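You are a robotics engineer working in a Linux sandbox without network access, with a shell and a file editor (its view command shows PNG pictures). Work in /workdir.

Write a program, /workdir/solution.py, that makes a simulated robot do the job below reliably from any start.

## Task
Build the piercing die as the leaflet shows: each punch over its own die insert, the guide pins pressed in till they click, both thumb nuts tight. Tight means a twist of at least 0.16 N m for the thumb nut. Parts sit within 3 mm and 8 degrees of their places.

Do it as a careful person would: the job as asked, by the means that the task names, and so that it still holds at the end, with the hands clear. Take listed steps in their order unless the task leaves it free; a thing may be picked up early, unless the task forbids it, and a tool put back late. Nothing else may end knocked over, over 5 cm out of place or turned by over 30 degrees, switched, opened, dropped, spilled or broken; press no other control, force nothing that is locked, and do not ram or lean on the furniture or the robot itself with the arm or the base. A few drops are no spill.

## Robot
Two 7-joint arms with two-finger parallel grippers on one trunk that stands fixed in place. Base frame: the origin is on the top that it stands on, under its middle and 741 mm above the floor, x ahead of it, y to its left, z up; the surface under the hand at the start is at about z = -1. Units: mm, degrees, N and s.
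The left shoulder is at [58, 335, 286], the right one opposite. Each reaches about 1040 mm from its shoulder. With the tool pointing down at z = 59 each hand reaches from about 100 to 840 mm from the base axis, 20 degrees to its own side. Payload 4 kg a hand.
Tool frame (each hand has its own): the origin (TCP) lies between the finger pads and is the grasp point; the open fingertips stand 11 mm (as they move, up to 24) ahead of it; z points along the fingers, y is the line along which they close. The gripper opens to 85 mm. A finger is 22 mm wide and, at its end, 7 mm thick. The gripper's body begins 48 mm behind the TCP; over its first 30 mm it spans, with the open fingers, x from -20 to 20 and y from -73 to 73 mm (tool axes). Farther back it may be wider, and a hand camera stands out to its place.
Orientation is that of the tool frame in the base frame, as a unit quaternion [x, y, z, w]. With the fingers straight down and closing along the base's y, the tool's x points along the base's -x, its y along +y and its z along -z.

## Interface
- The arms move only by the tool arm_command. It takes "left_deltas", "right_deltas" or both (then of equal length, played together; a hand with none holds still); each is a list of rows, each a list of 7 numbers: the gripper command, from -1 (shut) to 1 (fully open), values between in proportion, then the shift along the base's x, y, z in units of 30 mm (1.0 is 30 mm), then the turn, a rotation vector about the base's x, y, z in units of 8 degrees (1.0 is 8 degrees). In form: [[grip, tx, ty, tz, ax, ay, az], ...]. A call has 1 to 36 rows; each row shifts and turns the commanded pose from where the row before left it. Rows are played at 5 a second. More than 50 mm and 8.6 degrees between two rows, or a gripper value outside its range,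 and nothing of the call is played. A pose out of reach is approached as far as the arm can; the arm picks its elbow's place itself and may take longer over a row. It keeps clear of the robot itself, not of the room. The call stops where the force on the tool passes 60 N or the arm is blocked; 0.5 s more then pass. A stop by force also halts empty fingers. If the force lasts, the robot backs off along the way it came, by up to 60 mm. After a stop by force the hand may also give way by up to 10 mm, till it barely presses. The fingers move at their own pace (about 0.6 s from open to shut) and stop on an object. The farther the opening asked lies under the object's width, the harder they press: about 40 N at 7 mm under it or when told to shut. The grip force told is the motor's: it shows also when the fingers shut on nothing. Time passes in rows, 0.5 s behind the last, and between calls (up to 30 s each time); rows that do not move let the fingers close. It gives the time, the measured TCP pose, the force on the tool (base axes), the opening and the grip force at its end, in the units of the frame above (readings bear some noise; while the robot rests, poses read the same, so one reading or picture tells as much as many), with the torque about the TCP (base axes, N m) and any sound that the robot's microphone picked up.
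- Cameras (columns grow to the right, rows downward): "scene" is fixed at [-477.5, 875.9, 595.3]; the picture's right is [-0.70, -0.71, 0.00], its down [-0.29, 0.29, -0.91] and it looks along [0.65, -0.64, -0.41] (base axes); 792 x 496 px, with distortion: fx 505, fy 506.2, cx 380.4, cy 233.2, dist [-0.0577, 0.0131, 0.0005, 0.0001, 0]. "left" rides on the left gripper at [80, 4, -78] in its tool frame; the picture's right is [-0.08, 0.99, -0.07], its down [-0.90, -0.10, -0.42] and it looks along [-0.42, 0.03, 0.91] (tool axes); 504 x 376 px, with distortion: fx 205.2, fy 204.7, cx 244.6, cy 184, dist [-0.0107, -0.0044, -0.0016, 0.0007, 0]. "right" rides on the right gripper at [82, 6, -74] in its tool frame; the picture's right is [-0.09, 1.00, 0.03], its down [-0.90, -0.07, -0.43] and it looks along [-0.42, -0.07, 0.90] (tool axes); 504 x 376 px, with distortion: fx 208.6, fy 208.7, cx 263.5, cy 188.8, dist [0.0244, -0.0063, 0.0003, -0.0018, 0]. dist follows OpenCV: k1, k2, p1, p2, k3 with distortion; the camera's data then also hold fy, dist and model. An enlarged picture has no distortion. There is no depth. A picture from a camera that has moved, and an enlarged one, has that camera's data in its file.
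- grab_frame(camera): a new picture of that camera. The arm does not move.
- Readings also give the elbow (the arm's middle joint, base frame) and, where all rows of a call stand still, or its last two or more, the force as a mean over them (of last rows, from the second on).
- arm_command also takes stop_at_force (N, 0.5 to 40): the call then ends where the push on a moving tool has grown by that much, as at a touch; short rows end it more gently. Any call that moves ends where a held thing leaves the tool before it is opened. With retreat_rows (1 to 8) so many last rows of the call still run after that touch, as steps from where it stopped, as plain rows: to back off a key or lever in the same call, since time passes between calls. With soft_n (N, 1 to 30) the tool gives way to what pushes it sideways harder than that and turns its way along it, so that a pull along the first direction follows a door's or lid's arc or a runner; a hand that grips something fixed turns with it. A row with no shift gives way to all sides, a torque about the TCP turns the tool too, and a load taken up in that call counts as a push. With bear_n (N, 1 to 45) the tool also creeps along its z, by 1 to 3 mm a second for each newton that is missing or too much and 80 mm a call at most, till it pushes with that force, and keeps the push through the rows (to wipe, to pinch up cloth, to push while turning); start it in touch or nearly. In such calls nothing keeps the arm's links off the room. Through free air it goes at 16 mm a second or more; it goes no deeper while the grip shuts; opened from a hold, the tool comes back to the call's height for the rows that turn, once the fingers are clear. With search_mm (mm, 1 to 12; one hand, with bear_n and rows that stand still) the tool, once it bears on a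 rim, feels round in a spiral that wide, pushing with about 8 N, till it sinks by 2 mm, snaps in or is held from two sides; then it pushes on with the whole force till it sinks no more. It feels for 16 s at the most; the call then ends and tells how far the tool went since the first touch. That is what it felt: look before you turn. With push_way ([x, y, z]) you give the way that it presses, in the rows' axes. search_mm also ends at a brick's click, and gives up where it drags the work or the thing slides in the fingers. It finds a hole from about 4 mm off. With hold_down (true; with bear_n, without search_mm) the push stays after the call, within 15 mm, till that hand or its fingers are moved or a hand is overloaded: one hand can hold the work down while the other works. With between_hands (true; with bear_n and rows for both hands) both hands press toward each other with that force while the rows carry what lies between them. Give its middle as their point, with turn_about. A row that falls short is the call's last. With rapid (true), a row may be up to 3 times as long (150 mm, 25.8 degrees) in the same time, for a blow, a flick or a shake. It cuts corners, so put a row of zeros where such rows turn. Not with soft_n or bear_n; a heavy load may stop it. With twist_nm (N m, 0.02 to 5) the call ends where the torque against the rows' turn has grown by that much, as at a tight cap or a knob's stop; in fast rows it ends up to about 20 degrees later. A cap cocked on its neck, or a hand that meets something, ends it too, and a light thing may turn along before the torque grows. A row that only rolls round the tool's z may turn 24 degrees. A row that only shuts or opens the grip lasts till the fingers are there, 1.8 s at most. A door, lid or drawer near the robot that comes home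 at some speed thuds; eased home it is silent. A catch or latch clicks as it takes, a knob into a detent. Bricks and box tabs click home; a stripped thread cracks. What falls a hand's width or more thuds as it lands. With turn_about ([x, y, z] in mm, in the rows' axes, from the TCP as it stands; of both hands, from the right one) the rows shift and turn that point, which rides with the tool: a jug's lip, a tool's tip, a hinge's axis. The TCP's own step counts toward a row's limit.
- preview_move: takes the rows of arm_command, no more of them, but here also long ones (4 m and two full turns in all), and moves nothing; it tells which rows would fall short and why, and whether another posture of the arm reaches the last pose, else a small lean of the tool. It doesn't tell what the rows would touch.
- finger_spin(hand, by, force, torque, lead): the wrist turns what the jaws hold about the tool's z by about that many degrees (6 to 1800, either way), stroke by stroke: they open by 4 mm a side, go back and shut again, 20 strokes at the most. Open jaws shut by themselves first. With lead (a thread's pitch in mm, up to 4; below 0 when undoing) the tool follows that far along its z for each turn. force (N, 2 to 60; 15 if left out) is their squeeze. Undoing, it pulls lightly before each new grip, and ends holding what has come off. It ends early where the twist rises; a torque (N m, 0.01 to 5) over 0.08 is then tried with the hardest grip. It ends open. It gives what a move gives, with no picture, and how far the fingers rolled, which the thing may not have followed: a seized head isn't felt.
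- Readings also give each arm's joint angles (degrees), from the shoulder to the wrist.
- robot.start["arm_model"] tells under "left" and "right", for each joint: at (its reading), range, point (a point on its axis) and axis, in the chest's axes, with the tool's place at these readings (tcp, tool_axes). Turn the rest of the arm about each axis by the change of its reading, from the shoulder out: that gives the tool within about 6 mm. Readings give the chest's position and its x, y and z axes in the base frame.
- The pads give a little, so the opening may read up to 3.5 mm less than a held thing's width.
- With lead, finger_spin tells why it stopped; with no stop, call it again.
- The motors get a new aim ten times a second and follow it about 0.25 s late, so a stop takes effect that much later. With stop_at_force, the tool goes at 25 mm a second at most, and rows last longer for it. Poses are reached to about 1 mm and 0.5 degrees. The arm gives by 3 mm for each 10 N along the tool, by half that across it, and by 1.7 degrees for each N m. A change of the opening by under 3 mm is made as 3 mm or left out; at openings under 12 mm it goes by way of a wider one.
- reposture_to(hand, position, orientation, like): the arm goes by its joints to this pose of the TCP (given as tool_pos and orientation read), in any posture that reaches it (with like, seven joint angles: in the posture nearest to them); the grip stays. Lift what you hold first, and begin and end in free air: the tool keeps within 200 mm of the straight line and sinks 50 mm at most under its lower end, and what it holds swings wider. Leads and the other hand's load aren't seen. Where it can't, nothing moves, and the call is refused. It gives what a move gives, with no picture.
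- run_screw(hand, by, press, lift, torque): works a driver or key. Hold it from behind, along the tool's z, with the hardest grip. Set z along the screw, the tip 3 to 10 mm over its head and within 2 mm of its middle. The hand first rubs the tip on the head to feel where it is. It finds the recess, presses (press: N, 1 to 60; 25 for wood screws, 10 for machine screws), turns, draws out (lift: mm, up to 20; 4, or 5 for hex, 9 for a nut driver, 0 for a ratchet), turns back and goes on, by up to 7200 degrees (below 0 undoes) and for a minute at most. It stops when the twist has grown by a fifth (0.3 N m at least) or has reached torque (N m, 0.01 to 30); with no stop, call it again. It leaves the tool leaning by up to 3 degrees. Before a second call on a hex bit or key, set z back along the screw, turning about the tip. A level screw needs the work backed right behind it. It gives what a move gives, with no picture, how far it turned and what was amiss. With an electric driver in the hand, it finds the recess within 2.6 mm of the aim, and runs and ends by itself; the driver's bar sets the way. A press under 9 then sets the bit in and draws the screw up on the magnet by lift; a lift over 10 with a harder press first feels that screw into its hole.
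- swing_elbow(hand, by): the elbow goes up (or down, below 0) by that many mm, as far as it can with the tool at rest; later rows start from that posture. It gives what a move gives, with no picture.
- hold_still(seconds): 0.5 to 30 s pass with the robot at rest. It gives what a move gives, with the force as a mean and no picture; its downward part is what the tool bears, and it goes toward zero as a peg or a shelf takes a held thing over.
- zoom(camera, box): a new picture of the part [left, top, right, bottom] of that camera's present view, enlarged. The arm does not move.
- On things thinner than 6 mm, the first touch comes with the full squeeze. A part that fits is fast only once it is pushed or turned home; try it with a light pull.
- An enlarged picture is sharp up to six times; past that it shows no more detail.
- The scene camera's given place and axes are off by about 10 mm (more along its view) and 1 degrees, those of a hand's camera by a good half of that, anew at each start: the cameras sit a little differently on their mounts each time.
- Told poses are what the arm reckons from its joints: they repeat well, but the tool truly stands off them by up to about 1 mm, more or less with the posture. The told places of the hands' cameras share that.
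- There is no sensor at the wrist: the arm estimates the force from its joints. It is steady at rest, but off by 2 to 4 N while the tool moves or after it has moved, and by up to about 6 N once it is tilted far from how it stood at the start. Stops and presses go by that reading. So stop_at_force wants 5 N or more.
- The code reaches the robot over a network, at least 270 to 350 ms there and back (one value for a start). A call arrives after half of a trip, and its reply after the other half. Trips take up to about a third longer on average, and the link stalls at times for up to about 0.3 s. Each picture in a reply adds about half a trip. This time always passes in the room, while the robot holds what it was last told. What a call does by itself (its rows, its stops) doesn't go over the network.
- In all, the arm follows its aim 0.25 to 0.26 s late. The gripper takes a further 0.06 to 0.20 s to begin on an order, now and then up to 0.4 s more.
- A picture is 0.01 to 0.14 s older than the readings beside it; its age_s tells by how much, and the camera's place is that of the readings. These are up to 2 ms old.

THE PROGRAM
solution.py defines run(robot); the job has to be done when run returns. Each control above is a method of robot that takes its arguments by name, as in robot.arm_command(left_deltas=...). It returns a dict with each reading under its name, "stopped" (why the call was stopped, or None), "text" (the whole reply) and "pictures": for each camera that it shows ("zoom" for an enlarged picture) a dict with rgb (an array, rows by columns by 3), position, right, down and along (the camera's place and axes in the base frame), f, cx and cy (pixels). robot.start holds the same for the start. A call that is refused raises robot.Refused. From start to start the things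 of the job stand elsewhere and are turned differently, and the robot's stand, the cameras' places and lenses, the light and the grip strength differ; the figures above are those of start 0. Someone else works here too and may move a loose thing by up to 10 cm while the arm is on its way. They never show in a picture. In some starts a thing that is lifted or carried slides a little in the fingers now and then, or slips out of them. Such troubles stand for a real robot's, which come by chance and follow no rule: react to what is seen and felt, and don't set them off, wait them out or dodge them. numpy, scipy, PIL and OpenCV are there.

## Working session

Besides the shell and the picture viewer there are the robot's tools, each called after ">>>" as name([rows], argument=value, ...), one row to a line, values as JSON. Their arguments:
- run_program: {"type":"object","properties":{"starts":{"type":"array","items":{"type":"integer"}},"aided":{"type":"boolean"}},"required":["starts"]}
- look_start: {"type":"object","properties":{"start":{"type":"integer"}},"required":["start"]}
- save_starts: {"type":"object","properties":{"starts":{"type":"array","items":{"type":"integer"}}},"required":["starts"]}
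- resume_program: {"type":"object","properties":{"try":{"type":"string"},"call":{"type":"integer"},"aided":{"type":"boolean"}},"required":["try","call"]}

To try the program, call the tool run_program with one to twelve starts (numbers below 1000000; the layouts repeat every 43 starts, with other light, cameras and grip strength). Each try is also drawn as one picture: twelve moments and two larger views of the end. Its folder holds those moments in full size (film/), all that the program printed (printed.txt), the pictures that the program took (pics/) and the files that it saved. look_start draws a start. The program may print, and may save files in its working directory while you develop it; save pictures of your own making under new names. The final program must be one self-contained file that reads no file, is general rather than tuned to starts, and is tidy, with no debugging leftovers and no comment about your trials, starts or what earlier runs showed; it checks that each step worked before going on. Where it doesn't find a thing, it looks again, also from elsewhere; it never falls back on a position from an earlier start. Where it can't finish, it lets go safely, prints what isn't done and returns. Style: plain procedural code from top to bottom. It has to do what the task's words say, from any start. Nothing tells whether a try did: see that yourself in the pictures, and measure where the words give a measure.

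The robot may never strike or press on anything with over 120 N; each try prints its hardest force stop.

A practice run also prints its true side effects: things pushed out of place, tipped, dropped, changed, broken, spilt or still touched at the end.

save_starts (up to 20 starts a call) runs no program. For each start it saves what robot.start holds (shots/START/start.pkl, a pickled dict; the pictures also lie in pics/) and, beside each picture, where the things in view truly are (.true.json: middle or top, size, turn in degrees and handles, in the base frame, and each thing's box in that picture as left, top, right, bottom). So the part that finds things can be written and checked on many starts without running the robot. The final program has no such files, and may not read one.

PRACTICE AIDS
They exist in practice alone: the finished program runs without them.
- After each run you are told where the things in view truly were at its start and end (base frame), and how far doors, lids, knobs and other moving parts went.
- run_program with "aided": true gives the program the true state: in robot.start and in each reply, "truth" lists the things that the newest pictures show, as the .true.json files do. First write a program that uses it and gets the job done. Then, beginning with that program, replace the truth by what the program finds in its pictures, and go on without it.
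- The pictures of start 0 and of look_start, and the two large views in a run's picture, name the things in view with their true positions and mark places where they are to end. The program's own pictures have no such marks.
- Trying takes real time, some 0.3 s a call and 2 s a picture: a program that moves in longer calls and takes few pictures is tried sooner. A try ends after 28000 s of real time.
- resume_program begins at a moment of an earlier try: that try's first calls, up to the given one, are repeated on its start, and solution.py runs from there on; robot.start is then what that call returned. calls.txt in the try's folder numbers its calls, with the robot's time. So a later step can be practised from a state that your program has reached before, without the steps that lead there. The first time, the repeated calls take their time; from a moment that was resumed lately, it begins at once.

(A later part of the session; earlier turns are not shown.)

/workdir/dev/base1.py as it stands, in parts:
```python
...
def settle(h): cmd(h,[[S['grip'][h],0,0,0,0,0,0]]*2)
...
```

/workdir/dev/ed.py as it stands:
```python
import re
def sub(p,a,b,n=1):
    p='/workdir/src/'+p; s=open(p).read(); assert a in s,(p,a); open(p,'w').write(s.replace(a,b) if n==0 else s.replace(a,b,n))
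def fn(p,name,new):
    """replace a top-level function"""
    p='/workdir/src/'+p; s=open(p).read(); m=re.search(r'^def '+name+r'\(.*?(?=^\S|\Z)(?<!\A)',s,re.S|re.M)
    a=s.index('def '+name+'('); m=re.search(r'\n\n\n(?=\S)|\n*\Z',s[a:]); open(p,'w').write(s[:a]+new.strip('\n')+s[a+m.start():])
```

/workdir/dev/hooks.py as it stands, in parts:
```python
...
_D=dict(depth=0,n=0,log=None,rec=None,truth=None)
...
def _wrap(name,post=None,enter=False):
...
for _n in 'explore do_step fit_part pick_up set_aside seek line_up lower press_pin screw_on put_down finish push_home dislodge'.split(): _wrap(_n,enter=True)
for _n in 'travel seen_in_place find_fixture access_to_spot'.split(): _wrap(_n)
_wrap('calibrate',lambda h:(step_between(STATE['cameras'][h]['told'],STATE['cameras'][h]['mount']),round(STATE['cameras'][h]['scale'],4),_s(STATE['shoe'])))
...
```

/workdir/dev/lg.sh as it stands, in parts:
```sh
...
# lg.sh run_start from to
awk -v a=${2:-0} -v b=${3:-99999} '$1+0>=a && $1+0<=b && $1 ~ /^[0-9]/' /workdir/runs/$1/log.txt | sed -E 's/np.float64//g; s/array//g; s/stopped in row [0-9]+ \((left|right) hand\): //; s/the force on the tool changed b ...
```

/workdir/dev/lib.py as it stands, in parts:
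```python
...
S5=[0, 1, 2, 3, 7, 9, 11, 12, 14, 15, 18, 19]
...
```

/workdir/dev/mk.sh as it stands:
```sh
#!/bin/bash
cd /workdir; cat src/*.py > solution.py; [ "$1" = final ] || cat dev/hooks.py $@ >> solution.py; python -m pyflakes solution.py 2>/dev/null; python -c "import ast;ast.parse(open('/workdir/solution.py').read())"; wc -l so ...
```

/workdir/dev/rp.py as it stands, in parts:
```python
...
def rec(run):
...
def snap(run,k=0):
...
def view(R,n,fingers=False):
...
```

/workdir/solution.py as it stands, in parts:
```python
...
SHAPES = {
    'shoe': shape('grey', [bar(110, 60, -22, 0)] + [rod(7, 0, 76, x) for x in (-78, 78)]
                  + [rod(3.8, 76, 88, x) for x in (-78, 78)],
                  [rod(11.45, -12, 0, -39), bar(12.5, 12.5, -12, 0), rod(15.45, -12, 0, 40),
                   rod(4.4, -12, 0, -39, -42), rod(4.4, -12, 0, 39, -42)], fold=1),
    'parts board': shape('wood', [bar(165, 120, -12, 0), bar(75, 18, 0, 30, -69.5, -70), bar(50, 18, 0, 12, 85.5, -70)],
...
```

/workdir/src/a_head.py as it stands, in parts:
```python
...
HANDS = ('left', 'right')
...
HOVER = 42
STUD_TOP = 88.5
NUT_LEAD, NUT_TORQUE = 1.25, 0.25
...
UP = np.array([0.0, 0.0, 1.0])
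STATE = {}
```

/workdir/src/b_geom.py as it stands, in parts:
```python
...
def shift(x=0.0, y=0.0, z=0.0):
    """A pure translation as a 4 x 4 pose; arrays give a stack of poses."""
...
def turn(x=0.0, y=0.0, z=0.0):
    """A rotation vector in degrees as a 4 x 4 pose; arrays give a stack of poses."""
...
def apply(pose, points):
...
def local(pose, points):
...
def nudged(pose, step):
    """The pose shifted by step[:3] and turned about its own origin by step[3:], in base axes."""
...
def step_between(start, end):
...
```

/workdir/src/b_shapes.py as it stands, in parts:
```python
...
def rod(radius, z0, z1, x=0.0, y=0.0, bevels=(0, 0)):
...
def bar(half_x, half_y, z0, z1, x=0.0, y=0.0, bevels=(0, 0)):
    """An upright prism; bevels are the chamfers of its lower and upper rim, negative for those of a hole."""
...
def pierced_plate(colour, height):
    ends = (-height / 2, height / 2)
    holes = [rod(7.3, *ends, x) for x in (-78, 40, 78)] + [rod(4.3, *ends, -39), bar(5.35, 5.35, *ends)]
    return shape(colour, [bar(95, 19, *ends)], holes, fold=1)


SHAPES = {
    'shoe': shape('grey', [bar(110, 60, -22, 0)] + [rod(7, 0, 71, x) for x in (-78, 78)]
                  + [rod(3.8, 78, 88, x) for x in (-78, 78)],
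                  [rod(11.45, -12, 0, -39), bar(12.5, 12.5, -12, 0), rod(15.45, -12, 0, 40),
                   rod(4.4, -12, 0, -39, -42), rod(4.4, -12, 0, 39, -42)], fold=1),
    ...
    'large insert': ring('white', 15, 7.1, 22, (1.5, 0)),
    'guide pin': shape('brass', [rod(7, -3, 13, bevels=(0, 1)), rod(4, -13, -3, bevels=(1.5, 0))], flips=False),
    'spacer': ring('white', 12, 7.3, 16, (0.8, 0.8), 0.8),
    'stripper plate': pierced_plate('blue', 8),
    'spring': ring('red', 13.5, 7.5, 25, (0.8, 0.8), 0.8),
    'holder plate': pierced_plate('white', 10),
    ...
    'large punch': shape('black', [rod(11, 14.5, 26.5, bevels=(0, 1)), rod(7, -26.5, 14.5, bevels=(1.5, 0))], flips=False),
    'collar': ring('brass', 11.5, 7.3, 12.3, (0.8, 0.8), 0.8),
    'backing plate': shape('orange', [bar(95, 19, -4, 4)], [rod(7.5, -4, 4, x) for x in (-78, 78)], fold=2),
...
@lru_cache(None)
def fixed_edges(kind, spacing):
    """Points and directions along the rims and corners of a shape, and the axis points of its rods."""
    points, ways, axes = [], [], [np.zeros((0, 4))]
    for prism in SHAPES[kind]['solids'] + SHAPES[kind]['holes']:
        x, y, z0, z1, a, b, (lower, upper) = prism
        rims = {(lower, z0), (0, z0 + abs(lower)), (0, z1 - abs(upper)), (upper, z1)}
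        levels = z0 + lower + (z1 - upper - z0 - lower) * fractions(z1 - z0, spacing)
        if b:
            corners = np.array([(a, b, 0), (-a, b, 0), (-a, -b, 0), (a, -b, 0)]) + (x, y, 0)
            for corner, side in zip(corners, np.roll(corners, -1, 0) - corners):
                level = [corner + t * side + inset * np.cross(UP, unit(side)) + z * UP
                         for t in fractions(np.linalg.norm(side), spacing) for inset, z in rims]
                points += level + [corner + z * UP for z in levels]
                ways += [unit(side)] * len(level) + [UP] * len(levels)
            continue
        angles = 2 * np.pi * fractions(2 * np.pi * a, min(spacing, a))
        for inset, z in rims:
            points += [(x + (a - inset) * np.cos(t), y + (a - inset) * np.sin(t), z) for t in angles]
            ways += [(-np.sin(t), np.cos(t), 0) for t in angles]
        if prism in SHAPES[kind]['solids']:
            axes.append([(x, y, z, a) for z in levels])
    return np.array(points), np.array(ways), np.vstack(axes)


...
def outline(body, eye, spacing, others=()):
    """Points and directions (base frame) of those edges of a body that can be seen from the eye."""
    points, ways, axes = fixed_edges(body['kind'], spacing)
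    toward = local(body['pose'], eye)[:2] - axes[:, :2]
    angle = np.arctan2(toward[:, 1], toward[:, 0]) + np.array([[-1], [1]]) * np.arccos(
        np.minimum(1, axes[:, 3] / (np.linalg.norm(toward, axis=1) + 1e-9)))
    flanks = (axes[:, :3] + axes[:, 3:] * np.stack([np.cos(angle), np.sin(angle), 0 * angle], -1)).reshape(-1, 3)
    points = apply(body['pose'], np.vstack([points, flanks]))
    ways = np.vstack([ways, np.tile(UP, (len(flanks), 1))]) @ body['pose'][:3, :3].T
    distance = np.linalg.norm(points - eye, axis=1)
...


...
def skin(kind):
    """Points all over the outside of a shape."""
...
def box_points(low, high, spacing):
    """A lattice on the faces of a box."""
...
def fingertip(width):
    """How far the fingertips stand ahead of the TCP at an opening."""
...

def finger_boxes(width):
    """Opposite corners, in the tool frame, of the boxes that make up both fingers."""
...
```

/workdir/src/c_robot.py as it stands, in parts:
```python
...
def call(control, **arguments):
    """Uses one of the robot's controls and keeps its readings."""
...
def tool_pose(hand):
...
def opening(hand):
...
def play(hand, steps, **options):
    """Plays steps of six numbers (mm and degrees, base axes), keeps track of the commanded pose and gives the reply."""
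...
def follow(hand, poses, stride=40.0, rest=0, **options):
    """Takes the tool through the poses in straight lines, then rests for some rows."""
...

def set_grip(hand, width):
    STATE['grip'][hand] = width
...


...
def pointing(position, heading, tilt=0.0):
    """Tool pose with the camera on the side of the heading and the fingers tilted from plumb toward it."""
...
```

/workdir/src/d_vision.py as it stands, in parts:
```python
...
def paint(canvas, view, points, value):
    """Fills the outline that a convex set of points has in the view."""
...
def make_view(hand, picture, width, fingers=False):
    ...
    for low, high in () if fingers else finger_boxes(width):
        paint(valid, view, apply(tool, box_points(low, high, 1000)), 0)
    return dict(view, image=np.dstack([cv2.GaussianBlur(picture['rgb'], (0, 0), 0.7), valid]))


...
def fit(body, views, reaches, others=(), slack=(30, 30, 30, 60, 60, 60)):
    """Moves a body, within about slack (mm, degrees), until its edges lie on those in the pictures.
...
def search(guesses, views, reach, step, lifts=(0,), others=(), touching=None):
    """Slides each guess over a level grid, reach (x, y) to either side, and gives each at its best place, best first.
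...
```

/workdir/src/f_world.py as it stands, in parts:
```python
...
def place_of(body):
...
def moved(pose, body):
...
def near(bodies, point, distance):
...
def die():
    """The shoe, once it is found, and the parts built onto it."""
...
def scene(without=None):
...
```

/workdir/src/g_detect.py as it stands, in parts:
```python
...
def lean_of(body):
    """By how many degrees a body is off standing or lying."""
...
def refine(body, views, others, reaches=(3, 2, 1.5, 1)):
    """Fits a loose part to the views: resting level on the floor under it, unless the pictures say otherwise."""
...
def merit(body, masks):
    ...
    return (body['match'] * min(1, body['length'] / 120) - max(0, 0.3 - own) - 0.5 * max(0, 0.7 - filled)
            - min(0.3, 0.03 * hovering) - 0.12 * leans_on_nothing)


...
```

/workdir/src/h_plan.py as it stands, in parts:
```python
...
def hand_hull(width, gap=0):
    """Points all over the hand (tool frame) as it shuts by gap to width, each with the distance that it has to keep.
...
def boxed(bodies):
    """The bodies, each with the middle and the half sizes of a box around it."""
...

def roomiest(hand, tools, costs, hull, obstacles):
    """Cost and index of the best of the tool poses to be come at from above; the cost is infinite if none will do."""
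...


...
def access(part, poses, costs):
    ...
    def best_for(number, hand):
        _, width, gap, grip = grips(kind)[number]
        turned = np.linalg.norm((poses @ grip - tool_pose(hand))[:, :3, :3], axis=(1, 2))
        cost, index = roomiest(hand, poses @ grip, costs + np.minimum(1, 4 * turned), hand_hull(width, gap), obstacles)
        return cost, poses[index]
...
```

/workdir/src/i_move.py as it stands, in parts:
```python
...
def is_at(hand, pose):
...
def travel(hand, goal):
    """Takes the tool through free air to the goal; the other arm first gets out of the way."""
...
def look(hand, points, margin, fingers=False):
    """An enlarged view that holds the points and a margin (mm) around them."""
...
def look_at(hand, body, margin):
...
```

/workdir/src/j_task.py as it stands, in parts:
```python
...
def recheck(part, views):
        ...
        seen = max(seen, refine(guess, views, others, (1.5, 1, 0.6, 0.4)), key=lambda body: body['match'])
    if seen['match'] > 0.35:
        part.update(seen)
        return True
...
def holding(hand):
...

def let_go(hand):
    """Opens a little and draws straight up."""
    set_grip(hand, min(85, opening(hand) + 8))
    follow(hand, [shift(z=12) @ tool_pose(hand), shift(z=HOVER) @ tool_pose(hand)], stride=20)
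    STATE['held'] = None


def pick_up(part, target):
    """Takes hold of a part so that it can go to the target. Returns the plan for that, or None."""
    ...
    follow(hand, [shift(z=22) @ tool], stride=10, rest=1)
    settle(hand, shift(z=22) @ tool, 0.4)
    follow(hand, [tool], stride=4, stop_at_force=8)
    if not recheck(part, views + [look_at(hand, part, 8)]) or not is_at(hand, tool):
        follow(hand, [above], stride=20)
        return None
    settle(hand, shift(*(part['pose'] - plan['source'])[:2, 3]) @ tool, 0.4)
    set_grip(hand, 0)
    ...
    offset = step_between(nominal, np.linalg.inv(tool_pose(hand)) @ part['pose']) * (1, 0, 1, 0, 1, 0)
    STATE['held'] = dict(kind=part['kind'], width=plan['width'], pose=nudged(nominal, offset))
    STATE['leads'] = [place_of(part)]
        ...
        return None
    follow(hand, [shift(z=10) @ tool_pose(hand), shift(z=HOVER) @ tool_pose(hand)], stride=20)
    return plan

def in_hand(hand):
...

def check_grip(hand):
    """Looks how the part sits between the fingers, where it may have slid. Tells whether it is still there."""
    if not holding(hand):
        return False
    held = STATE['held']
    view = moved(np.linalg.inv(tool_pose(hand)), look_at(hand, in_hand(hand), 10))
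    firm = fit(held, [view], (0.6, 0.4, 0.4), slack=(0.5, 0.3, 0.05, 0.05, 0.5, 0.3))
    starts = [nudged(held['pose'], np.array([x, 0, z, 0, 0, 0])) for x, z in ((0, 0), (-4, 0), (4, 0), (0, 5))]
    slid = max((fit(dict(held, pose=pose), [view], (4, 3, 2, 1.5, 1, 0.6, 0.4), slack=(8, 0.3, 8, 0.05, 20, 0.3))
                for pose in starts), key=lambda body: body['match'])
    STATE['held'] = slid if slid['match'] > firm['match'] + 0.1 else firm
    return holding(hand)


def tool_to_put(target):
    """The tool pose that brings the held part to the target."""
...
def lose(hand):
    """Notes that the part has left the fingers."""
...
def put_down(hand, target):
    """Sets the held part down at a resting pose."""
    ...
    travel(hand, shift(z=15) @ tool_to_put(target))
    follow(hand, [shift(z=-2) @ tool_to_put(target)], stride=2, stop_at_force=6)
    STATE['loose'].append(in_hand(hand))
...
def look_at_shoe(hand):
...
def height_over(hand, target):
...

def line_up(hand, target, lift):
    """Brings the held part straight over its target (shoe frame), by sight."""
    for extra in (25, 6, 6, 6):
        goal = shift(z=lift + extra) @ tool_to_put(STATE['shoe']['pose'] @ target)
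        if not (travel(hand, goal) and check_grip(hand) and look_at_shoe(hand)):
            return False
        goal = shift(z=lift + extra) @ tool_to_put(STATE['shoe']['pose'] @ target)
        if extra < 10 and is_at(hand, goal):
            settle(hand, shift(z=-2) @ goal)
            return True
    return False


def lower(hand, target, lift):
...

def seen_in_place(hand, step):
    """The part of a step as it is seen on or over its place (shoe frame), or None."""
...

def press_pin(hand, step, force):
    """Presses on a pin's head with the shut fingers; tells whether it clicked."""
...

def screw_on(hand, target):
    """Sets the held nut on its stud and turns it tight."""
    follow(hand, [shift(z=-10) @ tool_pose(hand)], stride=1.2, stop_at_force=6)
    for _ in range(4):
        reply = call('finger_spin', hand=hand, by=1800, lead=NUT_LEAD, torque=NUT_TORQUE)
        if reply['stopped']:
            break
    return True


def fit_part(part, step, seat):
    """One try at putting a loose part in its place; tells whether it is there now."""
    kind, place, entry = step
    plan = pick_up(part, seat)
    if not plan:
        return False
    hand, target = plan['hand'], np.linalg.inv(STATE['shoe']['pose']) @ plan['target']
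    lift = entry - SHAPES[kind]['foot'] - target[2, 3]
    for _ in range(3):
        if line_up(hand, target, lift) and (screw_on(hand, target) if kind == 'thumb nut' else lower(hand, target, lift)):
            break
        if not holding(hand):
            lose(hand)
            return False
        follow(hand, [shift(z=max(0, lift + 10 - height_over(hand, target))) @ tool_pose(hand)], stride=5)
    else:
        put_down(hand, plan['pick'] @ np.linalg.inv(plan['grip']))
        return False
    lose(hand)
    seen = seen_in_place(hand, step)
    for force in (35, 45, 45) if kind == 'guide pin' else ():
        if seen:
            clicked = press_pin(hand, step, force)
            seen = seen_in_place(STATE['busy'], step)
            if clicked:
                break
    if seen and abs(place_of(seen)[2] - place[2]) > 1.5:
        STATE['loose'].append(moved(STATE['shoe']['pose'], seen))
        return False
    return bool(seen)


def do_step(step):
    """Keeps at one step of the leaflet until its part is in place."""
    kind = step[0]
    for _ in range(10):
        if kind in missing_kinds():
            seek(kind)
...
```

View /tmp/m.png

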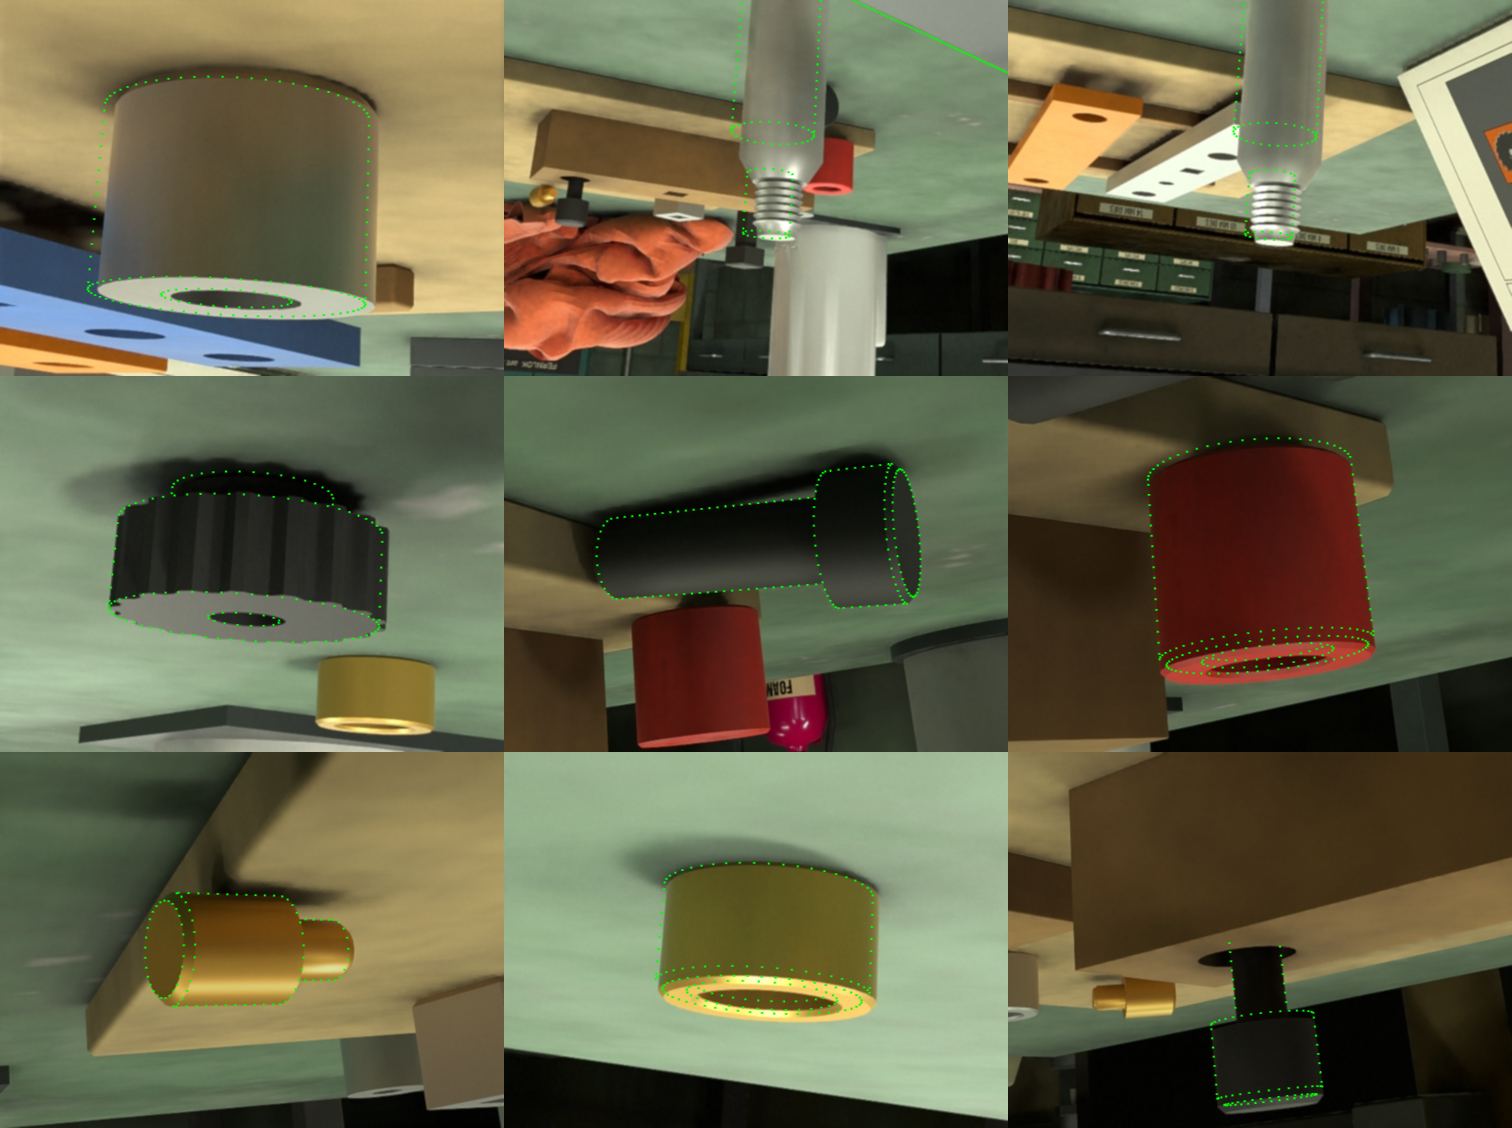

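```bash
cd /workdir/dev; cat > /tmp/e.py <<'E'
exec(open('/workdir/dev/ed.py').read())
p='b_shapes.py'
sub(p,"7.3, 16, (0.8, 0.8), 0.8)","7.4, 16, (0.6, 0.6), 0.6)")
sub(p,"25, (0.8, 0.8), 0.8)","25, (0.6, 0.6), 0.6)")
sub(p,"7.3, 12.3, (0.8, 0.8), 0.8)","7.4, 12.3, (0.6, 0.6), 0.6)")
sub(p,"rod(7.3, *ends, x)","rod(7.4, *ends, x)"); sub(p,"rod(4.3, *ends, -39), bar(5.35, 5.35,","rod(4.4, *ends, -39), bar(5.4, 5.4,")
sub(p,"[rod(7, 0, 71, x)","[rod(7, 0, 76, x)"); sub(p,"rod(3.8, 78, 88, x)","rod(3.8, 79, 88, x)")
sub(p,"rod(11.45,","rod(11.4,"); sub(p,"rod(15.45,","rod(15.4,")
sub('a_head.py','STUD_TOP = 88.5','STUD_TOP = 89')
sub('d_vision.py','finger_boxes(width):','finger_boxes(max(0, width - 1.5)) + 0 * 1 if False else finger_boxes(width):') if 0 else None
sub('d_vision.py',"paint(valid, view, apply(tool, box_points(low, high, 1000)), 0)","grow = 0.5 * np.sign(high - low)\n        paint(valid, view, apply(tool, box_points(low - grow, high + grow, 1000)), 0)")
E
python /tmp/e.py; cat > /tmp/a.py <<'E'
exec(open('/workdir/dev/rp.py').read())
import re
L=pickle.load(open('/workdir/runs/006_start11/log.pkl','rb')); print([(t['name'][:7],t['foot_top_z'],t.get('tilt')) for t in L[11]['truth'] if 'shoe' in t['name'] or 'insert' in t['name']])
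for s in (1,3,9,12,15,18):
    R=rec(f'007_start{s}'); snap(f'007_start{s}'); z0=place_of(STATE['shoe'])[2]; L=open(f'/workdir/runs/007_start{s}/log.txt').read().split('\n'); c=0
    for i,l in enumerate(L):
        if 'check_grip' in l: n=int(l.split()[0]); m=re.search(r'<(\w+ \w+) \[(\S+) (\S+) (\S+) t(\S+) h(\S+)\]',l)
        if 'locate_shoe' in l: ms=re.search(r'<shoe \[(\S+) (\S+) (\S+) t(\S+) h(\S+)\]',l)
        if '> lower' in l and c<4:
            c+=1; v=view(R,n); h=v['hand']; T=tool_pose(h); v2=view(R,n+1); S=shift(*map(float,ms.groups()[:3]))@turn(z=float(ms[5]))
            b=dict(kind=m[1],pose=shift(*apply(T,[float(x) for x in m.groups()[1:4]]))@turn(z=float(ms[5])))
            f=fit(b,[v],(2,1.5,1,.6,.4,.3,.3),slack=(8,8,8,3,3,3)); sh=fit(dict(kind='shoe',pose=S),[v2,v],(2,1,.7,.5,.4),[f],(5,5,5,.3,.3,3))
            q=local(sh['pose'],apply(f['pose'],(0,0,-11))); nt=int(L[i+1].split()[0]); d=np.array(R[nt][1][h+'_tool_pos'])-T[:3,3]; q=q+d@S[:3,:3]
            q[0]+=39*(m[1]=='small insert'); w=re.search(r'touch: (\[.*?\])',L[i+2])
            print(s,h[0],m[1][:3],'inhand',local(T,place_of(f)),'lean %.1f m %.2f shoe dz %.1f'%(lean_of(f),f['match'],place_of(sh)[2]-z0),'at touch: go',-(S[:3,:3]@q)[:2],'h %.1f'%q[2],w and w[1])
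E
python /tmp/a.py
```

```text
[('die sho', [-5.0, 105.0], 0), ('small r', [7.0, 29.0], 0), ('square ', [12.0, 34.0], 1), ('large r', [5.0, 27.0], 0)]
1 r sma inhand [ 1.53 -0.16 26.99] lean 1.5 m 0.96 shoe dz 0.8 at touch: go [-1.8  -1.49] h -0.3 [-2.0, -1.3, -7.7]
1 l sma inhand [-0.42 -0.15 26.54] lean 2.4 m 0.88 shoe dz 0.1 at touch: go [-2.3  2.4] h 0.5 [-1.5, 3.2, -7.7]
1 l sma inhand [-1.15 -0.17 28.97] lean 1.9 m 0.95 shoe dz 0.0 at touch: go [-1.76  2.06] h -0.5 [-1.6, 3.0, -5.8]
1 l sma inhand [-1.11 -0.26 27.55] lean 1.7 m 0.93 shoe dz 0.2 at touch: go [-1.09  1.92] h 0.3 [-2.2, 2.3, -5.7]
3 r sma inhand [ 6.08  0.1  24.93] lean 1.1 m 0.94 shoe dz 0.6 at touch: go [ 1.   -1.97] h 0.4 [0.5, -1.7, -5.8]
3 l sma inhand [-0.52 -0.31 27.27] lean 1.7 m 0.90 shoe dz 0.2 at touch: go [-1.99  0.41] h 0.7 [-2.7, 0.9, -5.9]
3 l sma inhand [-0.15  0.2  27.26] lean 1.9 m 0.90 shoe dz 0.3 at touch: go [-1.43  1.  ] h 0.1 [-0.9, 0.4, -3.7]
3 l sma inhand [-0.53  0.16 26.64] lean 2.1 m 0.87 shoe dz 0.3 at touch: go [-2.4   1.37] h 0.8 [-2.1, 2.2, -5.4]
9 l sma inhand [ 2.22  0.22 25.41] lean 1.1 m 0.91 shoe dz 0.7 at touch: go [-1.9   2.43] h 0.7 [4.7, -3.1, -0.1]
9 l sma inhand [ 1.4  -0.6  25.37] lean 1.2 m 0.91 shoe dz 0.9 at touch: go [-2.11  2.92] h 0.4 [-1.9, 3.9, -5.8]
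9 r sma inhand [-0.43 -0.02 27.44] lean 1.6 m 0.91 shoe dz 0.4 at touch: go [-1.52 -0.88] h 0.1 [-1.6, -1.2, -6.6]
9 l squ inhand [ 9.19 -0.24 26.58] lean 0.2 m 0.93 shoe dz 0.8 at touch: go [-0.3   2.46] h 0.2 [-0.5, 2.4, -5.4]
12 r sma inhand [ 1.07 -0.14 26.38] lean 1.6 m 0.82 shoe dz 0.5 at touch: go [-1.85 -0.93] h -0.3 [-2.1, -1.8, -5.8]
12 r sma inhand [ 1.75 -0.47 25.17] lean 1.4 m 0.76 shoe dz 0.6 at touch: go [-1.13 -2.08] h 0.4 [-1.2, -2.4, -6.3]
12 r sma inhand [ 1.39 -0.36 25.13] lean 2.4 m 0.78 shoe dz 0.6 at touch: go [-2.92 -1.97] h 0.6 [-1.9, -1.2, -5.2]
15 r sma inhand [ 1.47  0.46 25.48] lean 1.5 m 0.92 shoe dz 0.5 at touch: go [-1.79 -0.75] h 0.7 [-2.6, -1.3, -6.2]
15 l sma inhand [-0.24  0.37 27.29] lean 2.0 m 0.88 shoe dz 0.5 at touch: go [-1.6   2.08] h 0.1 [11.5, 3.9, 0.1]
15 l sma inhand [-0.28  0.29 27.25] lean 1.8 m 0.90 shoe dz 0.4 at touch: go [-0.54  0.41] h -0.8 [-0.5, 0.7, -4.2]
18 r sma inhand [ 0.99  0.17 26.8 ] lean 1.3 m 0.81 shoe dz 0.8 at touch: go [ 1.22 -3.05] h 0.4 [1.7, -3.5, -7.6]
18 r sma inhand [-0.15  0.33 27.36] lean 1.8 m 0.90 shoe dz 0.5 at touch: go [-1.89  0.12] h 0.6 [-2.5, -0.2, -7.4]
18 r sma inhand [-0.6  -0.06 27.31] lean 1.6 m 0.89 shoe dz 0.5 at touch: go [-0.57 -0.04] h -2.4 [-0.6, 0.4, -3.7]
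18 r squ inhand [ 0.88  0.27 26.16] lean 1.6 m 0.93 shoe dz 0.5 at touch: go [-2.06  0.4 ] h 0.8 [-1.9, -0.1, -5.0]
```

```bash
cd /workdir; grep -v "^transit\|^repost\|^swing" runs/006_start11/printed.txt | sed -E "s/'head pan[^']*',? ?//g; s/the commanded pose is now the measured one//g" | cut -c1-420 | tail -32
```

```text
cpus 2 /workdir/runs/006_start11 True
large grip t 30.2 [390.3, 268.1, 44.6] F [-1.7, 0.0, 0.7] w 30.1 32.7 None [] ['left_mean force', 'right_mean force']
large goal [ 313.3 -121.5   42.7] [ 0.1 -0.7 25.4 -3.5 -1.1 -0.4]
large down t 47.2 [313.5, -122.2, 83.7] F [-1.5, 2.6, 1.8] w 30.1 31.9 stopped in row 3 (left hand): the force on the tool passed its limit at 62 N (the readings are from after the stop);  ['stops so far: 4, the hardest at 85 N', 'stopped in row 3 (left hand): the force on the tool passed its limit at 62 N (the readings are from after the stop); '] ['stops so far', 'stopped in row 3 (left hand)']
large search t 59.6 [311.4, -114.5, 49.1] F [-0.8, -2.6, -0.9] w 30.1 32.1 stopped in row 2 (left hand): it sank and bears again, or is held from two sides;  ['the left tool went since the first touch: [-2.2, 8.0, -34.5]', 'stops so far: 4, the hardest at 85 N', 'stopped in row 2 (left hand): it sank and bears again, or is held from two sides; '] ['left_mean force', 'right_mean force', 'the left tool went since the f
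square grip t 72.9 [324.0, 101.3, 32.4] F [-0.6, 0.9, 1.0] w 23.9 32.7 None ['stops so far: 4, the hardest at 85 N'] ['left_mean force', 'right_mean force', 'stops so far']
square goal [309.9 -83.2  43. ] [-0.8  0.3  0.2 -0.1 -0.2  0. ]
square down t 89.9 [309.5, -83.3, 53.0] F [-1.7, 1.2, -0.1] w 23.9 32.6 stopped in row 5 (left hand): the force on the tool changed by as much as was asked; the commanded pose now lies on the row's line, as far along as the tool got ['stops so far: 4, the hardest at 85 N', "stopped in row 5 (left hand): the force on the tool changed by as much as was asked; the commanded pose now lies on the row's line, as far along 
square search t 102.3 [310.5, -83.7, 49.8] F [-0.8, 0.3, 0.0] w 23.9 32.7 stopped in row 2 (left hand): it sank and bears again, or is held from two sides;  ['the left tool went since the first touch: [0.7, -0.5, -3.3]', 'stops so far: 4, the hardest at 85 N', 'stopped in row 2 (left hand): it sank and bears again, or is held from two sides; '] ['left_mean force', 'right_mean force', 'the left tool went since the fir
spacer grip t 117.5 [305.0, 301.3, 38.0] F [-0.4, 0.7, -1.0] w 23.9 33.0 None ['stops so far: 4, the hardest at 85 N'] ['left_mean force', 'right_mean force', 'stops so far']
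spacer goal [304.5  -3.9  60. ] [-0.3  0.5  0.6  0.1  0.2  0.2]
spacer down t 138.9 [303.5, -4.8, 58.3] F [-1.3, -2.8, 0.5] w 23.9 32.5 None ['stops so far: 4, the hardest at 85 N'] ['stops so far']
pin grip t 160.4 [500.7, 331.1, 29.8] F [-0.7, 0.4, 5.7] w 13.6 32.6 None ['stops so far: 4, the hardest at 85 N'] ['left_mean force', 'right_mean force', 'stops so far']
pin goal [262.1 -32.4  36.7] [ 0.5 -0.7  0.2 -0.   0.  -0.2]
pin down t 178.6 [263.7, -31.9, 48.2] F [-3.1, -0.4, -2.0] w 13.6 32.6 stopped in row 3 (left hand): the force on the tool changed by as much as was asked; the commanded pose now lies on the row's line, as far along as the tool got ['stops so far: 4, the hardest at 85 N', "stopped in row 3 (left hand): the force on the tool changed by as much as was asked; the commanded pose now lies on the row's line, as far along a
pin search t 191.4 [263.7, -32.0, 47.6] F [-2.8, -0.6, -1.8] w 13.6 32.8 None ['left hand out of reach, approached as far as the arm can: row 1, 2 (row 1: joint 4 at its end (1 is at the shoulder); short by 0.0 mm and 0.0 degrees)', 'stops so far: 4, the hardest at 85 N'] ['left_mean force', 'left hand out of reach, approached as far as the arm can', 'right_mean force', 'stops so far']
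pin press t 193.1 [263.7, -32.0, 47.6] F [-2.9, -0.7, -2.0] w 13.6 32.9 None ['left hand out of reach, approached as far as the arm can: row 1 (row 1: joint 4 at its end (1 is at the shoulder); short by 0.0 mm and 0.0 degrees)', 'stops so far: 4, the hardest at 85 N'] ['left hand out of reach, approached as far as the arm can', 'stops so far']
[264.6 -46.4  57.3]
touch t 213.8 [264.4, -46.6, 66.2] F [0.1, -0.7, 0.4] w 0.0 26.6 stopped in row 6 (left hand): the force on the tool changed by as much as was asked; the commanded pose now lies on the row's line, as far along as the tool got ['stops so far: 4, the hardest at 85 N', "stopped in row 6 (left hand): the force on the tool changed by as much as was asked; the commanded pose now lies on the row's line, as far along as the 
press 15 t 216.8 [264.8, -46.9, 66.3] F [-2.2, 1.9, 15.3] w 0.0 23.1 None ['stops so far: 4, the hardest at 85 N'] ['left_mean force', 'right_mean force', 'stops so far']
press 30 t 219.3 [264.7, -46.9, 66.2] F [-3.8, 5.9, 30.0] w 0.0 23.5 None ['stops so far: 4, the hardest at 85 N'] ['left_mean force', 'right_mean force', 'stops so far']
press 45 t 221.7 [268.9, -52.1, 67.2] F [0.0, 2.0, 41.5] w 0.0 22.9 None ['stops so far: 4, the hardest at 85 N'] ['left_mean force', 'right_mean force', 'stops so far']
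nut grip t 240.1 [304.8, -564.1, 35.1] F [1.2, -1.4, 0.2] w 29.4 32.8 None ['stops so far: 4, the hardest at 85 N'] ['left_mean force', 'right_mean force', 'stops so far']
nut goal [ 316.6 -159.4  125.7] [ 0.   0.  -0.1 -0.  -0.2 -0.1]
nut down t 254.2 [316.7, -159.4, 123.8] F [0.4, -0.4, -0.6] w 29.4 33.2 None ['stops so far: 4, the hardest at 85 N'] ['stops so far']
spin t 277.0 [320.6, -162.8, 117.4] F [-0.4, -1.1, 1.3] w 0.0 25.4 the grip shut on nothing ['stops so far: 4, the hardest at 85 N', 'fingers rolled: 240.0', 'strokes: 2', 'stopped: the grip shut on nothing'] ['left_mean force', 'right_mean force', 'stops so far', 'fingers rolled', 'strokes']
spin t 279.9 [320.6, -162.8, 117.4] F [-0.4, -1.0, 1.3] w 0.0 25.0 the jaws are shut, and hold nothing ['stops so far: 4, the hardest at 85 N', 'fingers rolled: 0.0', 'strokes: 0', 'stopped: the jaws are shut, and hold nothing'] ['left_mean force', 'right_mean force', 'stops so far', 'fingers rolled', 'strokes']
spin t 282.9 [320.6, -162.8, 117.4] F [-0.5, -0.9, 1.3] w 0.0 25.4 the jaws are shut, and hold nothing ['stops so far: 4, the hardest at 85 N', 'fingers rolled: 0.0', 'strokes: 0', 'stopped: the jaws are shut, and hold nothing'] ['left_mean force', 'right_mean force', 'stops so far', 'fingers rolled', 'strokes']
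```

```bash
cd /workdir/dev; cat > /tmp/e.py <<'E'
exec(open('/workdir/dev/ed.py').read())
sub('c_robot.py','def set_grip','''def feel(hand, goal, force, stride=2.0):
    """Goes straight toward the goal until the tool is stopped twice at the same place."""
    for attempt in range(5):
        start, before = STATE['aim'][hand], tool_pose(hand)[:3, 3]
        step = step_between(start, goal)
        if "row's line" not in (follow(hand, [goal], stride, stop_at_force=force)['stopped'] or ''):
            break
        share = (tool_pose(hand) - start)[:3, 3] @ step[:3] / (step[:3] @ step[:3] + 1e-9)
        STATE['aim'][hand] = nudged(start, np.clip(share, 0, 1) * step)
        if attempt and np.linalg.norm(tool_pose(hand)[:3, 3] - before) < 1:
            break


def rise(hand, height):
    """Draws the tool straight up, slowly at first."""
    follow(hand, shift(z=[min(height, 3), min(height, 10), height]) @ STATE['aim'][hand], stride=15)


def set_grip''')
p='j_task.py'
fn(p,'let_go','''
def let_go(hand):
    """Opens a little and draws straight up."""
    set_grip(hand, min(85, opening(hand) + 8))
    rise(hand, HOVER)
    STATE['held'] = None
''')
sub(p,'''    settle(hand, shift(z=22) @ tool, 0.4)
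    follow(hand, [tool], stride=4, stop_at_force=8)
''','''    feel(hand, tool, 8, stride=3)
''')
sub(p,"settle(hand, shift(*(part['pose'] - plan['source'])[:2, 3]) @ tool, 0.4)","follow(hand, [shift(*(part['pose'] - plan['source'])[:2, 3]) @ tool])")
sub(p,"STATE['held'] = dict(kind=part['kind'], width=plan['width'], pose=nudged(nominal, offset))","STATE['held'] = dict(kind=part['kind'], width=plan['width'], pose=nudged(nominal, offset), taken=nudged(nominal, offset))")
sub(p,"    follow(hand, [shift(z=10) @ tool_pose(hand), shift(z=HOVER) @ tool_pose(hand)], stride=20)\n    return plan","    rise(hand, HOVER)\n    return plan")
fn(p,'check_grip','''
def check_grip(hand):
    """Looks how the part sits between the fingers, where it may have slid. Tells whether it is still there."""
    if not holding(hand):
        return False
    held = STATE['held']
    view = moved(np.linalg.inv(tool_pose(hand)), look_at(hand, in_hand(hand), 10))
    firm = fit(dict(held, pose=held['taken']), [view], (1, 0.6, 0.4, 0.3), slack=(0.6, 0.3, 0.3, 0.2, 0.5, 0.3))
    starts = [nudged(held['pose'], np.array([x, 0, z, 0, 0, 0])) for x, z in ((0, 0), (-4, 0), (4, 0), (0, 5))]
    slid = max((fit(dict(held, pose=pose), [view], (4, 3, 2, 1.5, 1, 0.6, 0.4, 0.3), slack=(8, 0.3, 8, 0.2, 20, 0.3))
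                for pose in starts), key=lambda body: body['match'])
    STATE['held'] = dict(slid, taken=slid['pose']) if slid['match'] > firm['match'] + 0.1 else firm
    return holding(hand)
''')
sub(p,"follow(hand, [shift(z=-2) @ tool_to_put(target)], stride=2, stop_at_force=6)","feel(hand, shift(z=-2) @ tool_to_put(target), 6)")
fn(p,'line_up','''
def line_up(hand, target, lift):
    """Brings the held part straight over its target (shoe frame), by sight."""
    for extra in (25, 6, 6, 6):
        goal = shift(z=lift + extra) @ tool_to_put(STATE['shoe']['pose'] @ target)
        if not (travel(hand, goal) and check_grip(hand) and look_at_shoe(hand)):
            return False
        goal = shift(z=lift + extra) @ tool_to_put(STATE['shoe']['pose'] @ target)
        if extra < 10 and is_at(hand, goal):
            follow(hand, [shift(z=-2) @ goal])
            return True
    return False
''')
fn(p,'lower','''
def lower(hand, target, enough):
    """Lowers the held part to its target, or to less than enough over it, feeling for the way where it is held up."""
    for search_mm in (1.5, 3, 0):
        feel(hand, shift(z=-1 - height_over(hand, target)) @ STATE['aim'][hand], 9)
        if not holding(hand) or height_over(hand, target) < enough or not search_mm:
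            break
        play(hand, [np.zeros(6)] * 2, bear_n=10, search_mm=search_mm, push_way=[0, 0, -1])
''')
fn(p,'seen_in_place','''
def seen_in_place(step, highest):
    """The part of a step as the busy hand sees it on its place or up to a height over it (shoe frame), or None."""
    hand = STATE['busy']
    look_at_shoe(hand)
    part = dict(kind=step[0], pose=STATE['shoe']['pose'] @ shift(*step[1]))
    guesses = [moved(shift(z=lift), part) for lift in np.arange(0, max(highest, 0) + 3, 2.5)]
    views = [look(hand, [apply(guess['pose'], skin(step[0])) for guess in guesses], 8)]
    best = max((fit(guess, views, (1.5, 1, 0.6, 0.4), die(), (0.15, 0.15, 3, 1.5, 1.5, 1.5)) for guess in guesses),
               key=lambda body: body['match'])
    return moved(np.linalg.inv(STATE['shoe']['pose']), best) if best['match'] > 0.4 else None
''')
s=open('/workdir/src/'+p).read().replace('def press_pin','def press'); open('/workdir/src/'+p,'w').write(s)
fn(p,'press','''
def press(part, force):
    """Presses on a part (shoe frame) with the flat of the shut fingertips, toward its high side if it is cocked."""
    form = SHAPES[part['kind']]
    uphill = np.clip(30 * part['pose'][2, :2], -1, 1) * np.maximum(skin(part['kind'])[:, :2].max(0) - 8, 0) * 0.6
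    top = apply(STATE['shoe']['pose'] @ part['pose'], np.r_[uphill, form['top']])
    tools = np.array([pointing(top + fingertip(0) * UP, heading) for heading in range(0, 360, 15)])
    (cost, index), hand = min((roomiest(hand, shift(z=-4) @ tools, turning(hand, tools) + 2 * (hand != STATE['busy']),
                                        hand_hull(0), boxed(scene())), hand) for hand in HANDS)
    tool = np.linalg.inv(STATE['shoe']['pose']) @ tools[index]
    if np.isinf(cost) or not travel(hand, shift(z=HOVER) @ tools[index]):
        return
    look_at_shoe(hand)
    set_grip(hand, 0)
    tool = STATE['shoe']['pose'] @ tool
    if travel(hand, shift(z=6) @ tool):
        feel(hand, shift(z=-3) @ tool, 7, stride=1.5)
        play(hand, [np.zeros(6)] * 6, bear_n=force / 2)
        play(hand, [np.zeros(6)] * 10, bear_n=force)
    rise(hand, 25)
    set_grip(hand, 60)
''')
fn(p,'screw_on','''
def screw_on(hand, target):
    """Sets the held nut on its stud and turns it tight."""
    feel(hand, shift(z=-10) @ STATE['aim'][hand], 6, stride=1.2)
    for _ in range(4):
        reply = call('finger_spin', hand=hand, by=1800, lead=NUT_LEAD, torque=NUT_TORQUE)
        STATE['aim'][hand], STATE['grip'][hand] = tool_pose(hand), opening(hand)
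        if reply['stopped']:
            break
''')
fn(p,'fit_part','''
def fit_part(part, step, seat):
    """One try at putting a loose part in its place; tells whether it is there now."""
    kind, place, entry = step
    plan = pick_up(part, seat)
    if not plan:
        return False
    hand, target = plan['hand'], np.linalg.inv(STATE['shoe']['pose']) @ plan['target']
    lift = entry - SHAPES[kind]['foot'] - target[2, 3]
    guided = max(2, lift - (20 if entry else 3.5))
    for _ in range(3):
        if line_up(hand, target, lift):
            if kind == 'thumb nut':
                screw_on(hand, target)
                break
            lower(hand, target, 2 if entry else guided)
        if not holding(hand):
            lose(hand)
            return False
        if height_over(hand, target) < guided:
            break
        rise(hand, max(0, lift + 10 - height_over(hand, target)))
    else:
        put_down(hand, plan['source'])
        return False
    highest = height_over(hand, shift(*place))
    lose(hand)
    seen = seen_in_place(step, highest)
    for force in (12, 20) if entry else (35, 45, 45):
        if seen and (place_of(seen)[2] > place[2] + 1 or (kind == 'guide pin' and force < 45)) and abs(place[0]) < 70:
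            press(seen, force)
            seen = seen_in_place(step, highest)
    if seen and abs(place_of(seen)[2] - place[2]) > 1.5:
        STATE['loose'].append(moved(STATE['shoe']['pose'], seen))
        return False
    return bool(seen)
''')
sub('h_plan.py','def roomiest','''def turning(hand, tools):
    """A small cost for each tool pose that is turned against the present one."""
    return np.minimum(1, 4 * np.linalg.norm((tools - tool_pose(hand))[:, :3, :3], axis=(1, 2)))


def roomiest''')
sub('h_plan.py','''        turned = np.linalg.norm((poses @ grip - tool_pose(hand))[:, :3, :3], axis=(1, 2))
        cost, index = roomiest(hand, poses @ grip, costs + np.minimum(1, 4 * turned), hand_hull(width, gap), obstacles)''','''        cost, index = roomiest(hand, poses @ grip, costs + turning(hand, poses @ grip), hand_hull(width, gap), obstacles)''')
E
python /tmp/e.py; python - <<'E'
s=open('/workdir/dev/hooks.py').read()
s=s.replace('press_pin','press')
s=s.replace("for _n in 'travel seen_in_place find_fixture access_to_spot'.split(): _wrap(_n)","""for _n in 'travel find_fixture access_to_spot'.split(): _wrap(_n)
def _tru(step,*a):
    T=_D['truth'] or []; sh=[t for t in T if 'shoe' in t['name']]
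    if not sh: return ''
    S=shift(*sh[0]['centre'][:2],sh[0]['foot_top_z'][0]+22)@turn(z=sh[0]['yaw'])
    return 'TRUE '+' '.join('%s t%s'%(np.round(local(S,t['centre'])-step[1]),t.get('tilt')) for t in T if all(w in t['name'] for w in step[0].split()) and np.linalg.norm(local(S,t['centre'])-step[1])<70)
_wrap('seen_in_place',_tru)""")
open('/workdir/dev/hooks.py','w').write(s)
E
grep -n "settle" /workdir/src/*.py; python t7.py 2>&1 | tail -14 | cut -c1-200; ./mk.sh
```

```text
   ok [85, 79, 78, 73, 88, 84, 72, 85, 70, 64, 82, 81, 81, 70, 80, 79, 73, 73, 72] no []
== 12 19 found 17 s []
   ok [89, 77, 79, 78, 85, 76, 65, 69, 59, 65, 81, 69, 77, 72, 68, 71, 64, 73, 65] no []
== 14 19 found 14 s []
   ok [78, 86, 76, 77, 83, 72, 83, 86, 68, 70, 85, 63, 82, 79, 80, 79, 78, 76, 70] no []
== 15 19 found 21 s []
   spacer [ 214. -567.    3.] vote 0.26 merit 0.13 match 0.23 len 798 tilt 0 | ('thumb nut', 4, 0)
   spacer [ 210. -569.    9.] vote 0.23 merit 0.13 match 0.25 len 801 tilt 40 | ('thumb nut', 7, 0)
   large punch [287.  14.   5.] vote 0.42 merit 0.54 match 0.54 len 1029 tilt 85 | ('large round piercing punch', 2, 84)
   ok [74, 70, 74, 75, 88, 72, 73, 65, 56, 63, 56, 56, 79, 72, 68, 56, 60, 73, 63, 66, 65, 68, 56] no [21]
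== 18 19 found 15 s []
   ok [87, 86, 81, 78, 82, 64, 74, 84, 78, 72, 86, 76, 80, 79, 80, 77, 71, 73, 75] no []
== 19 19 found 16 s []
   ok [82, 81, 79, 76, 85, 65, 73, 63, 68, 67, 84, 77, 69, 79, 66, 72, 72, 75, 72] no []
1636 solution.py
```

```bash
cd /workdir/dev; cat > /tmp/e.py <<'E'
exec(open('/workdir/dev/ed.py').read())
sub('g_detect.py',"- 0.12 * leans_on_nothing)","- 0.12 * leans_on_nothing - 0.12 * (body['pose'][2, 2] < -0.9))")
sub('j_task.py',"""    if seen['match'] > 0.35:
        part.update""","""    if not SHAPES[part['kind']]['flips']:
        other_way = refine(dict(seen, pose=seen['pose'] @ turn(x=180)), views, others, (2.5, 1.5, 1, 0.6, 0.4))
        seen = max(seen, other_way, key=lambda body: body['match'] + 0.02 * body['pose'][2, 2] + 0.02 * (body is seen))
    if seen['match'] > 0.35:
        part.update""")
E
python /tmp/e.py; cat > /tmp/a.py <<'E'
exec(open('/workdir/dev/rp.py').read())
for s in S5:
    W=pickle.load(open(f'/workdir/dev/world{s}.pkl','rb')); W=W['loose'] if isinstance(W,dict) else W
    print(s,[(b['kind'],round(b['pose'][2,2],1)) for b in W if b['pose'][2,2]<-.5],[(b['kind'],round(b['merit'],2)) for b in W if b['merit']<.64])
L=pickle.load(open('/workdir/runs/011_start15/close.pkl','rb')); snap('007_start15')
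for i in (2,3,70,71,74,75,9,11,65,67):
    b,_,v=L[i]; o=[o for o in near(scene(),place_of(b),150) if np.linalg.norm(place_of(o)-place_of(b))>1]
    print(b['kind'],[round(refine(dict(b,pose=b['pose']@turn(x=a)),[v],o,(2.5,1.5,1,.6,.4))['match'],2) for a in(0,180)],end=' ')
E
python /tmp/a.py | sed 's/np.float64//g'; ./mk.sh
```

```text
0 [] [('small insert', (0.63)), ('spacer', (0.62)), ('collar', (0.58)), ('spacer', (0.51)), ('square punch', (0.57)), ('collar', (0.57))]
1 [] [('spacer', (0.63)), ('square punch', (0.59))]
2 [] [('square punch', (0.61))]
3 [] [('guide pin', (0.63))]
7 [] [('square punch', (0.62))]
9 [] []
11 [] []
12 [] [('spacer', (0.59))]
14 [] [('square punch', (0.63))]
15 [] [('spacer', (0.63)), ('large punch', (0.6)), ('guide pin', (0.63)), ('spacer', (0.56))]
18 [] [('spacer', (0.64))]
19 [] [('square insert', (0.63))]
large insert [(0.51), (0.43)] large insert [(0.97), (0.44)] small insert [(0.89), (0.62)] small insert [(0.95), (0.38)] square insert [(0.94), (0.49)] square insert [(0.86), (0.45)] thumb nut [(0.73), (0.31)] thumb nut [(0.31), (0.25)] thumb nut [(0.71), (0.34)] thumb nut [(0.55), (0.38)] 1639 solution.py
```

```bash
cd /workdir/dev; cat > /tmp/e.py <<'E'
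exec(open('/workdir/dev/ed.py').read())
p='b_shapes.py'
sub(p,'''def fixed_edges(kind, spacing):
    """Points and directions along the rims and corners of a shape, and the axis points of its rods."""''','''def fixed_edges(kind, spacing, distant):
    """Points and directions along the rims and corners of a shape, and the axis points of its rods.

    Small chamfers do not show from a distance.
    """''')
sub(p,'''        x, y, z0, z1, a, b, (lower, upper) = prism
''','''        x, y, z0, z1, a, b, bevels = prism
        lower, upper = (0 if distant and bevel <= 1 else bevel for bevel in bevels)
''')
sub(p,"fixed_edges(body['kind'], spacing)","fixed_edges(body['kind'], spacing, np.linalg.norm(local(body['pose'], eye)) > 250)")
sub(p,"rod(7, -3, 13, bevels=(0, 1))","rod(7, -3, 13, bevels=(0, 1.01))")
E
python /tmp/e.py; python t7.py 2>&1 | grep -c "19 found"; python /tmp/a.py | sed 's/np.float64//g' | head -12; ./mk.sh
```

```text
12
0 [] [('small insert', (0.63)), ('spacer', (0.59)), ('collar', (0.62))]
1 [] []
2 [] [('spacer', (0.62)), ('spacer', (0.59))]
3 [] [('guide pin', (0.63))]
7 [] []
9 [] []
11 [] [('spacer', (0.62))]
12 [] [('spacer', (0.64)), ('guide pin', (0.64)), ('guide pin', (0.64))]
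14 [] [('spacer', (0.63))]
15 [] [('spacer', (0.61)), ('spacer', (0.59)), ('guide pin', (0.63)), ('large punch', (0.52))]
18 [] [('spacer', (0.6))]
19 [] [('square insert', (0.63))]
1643 solution.py
```

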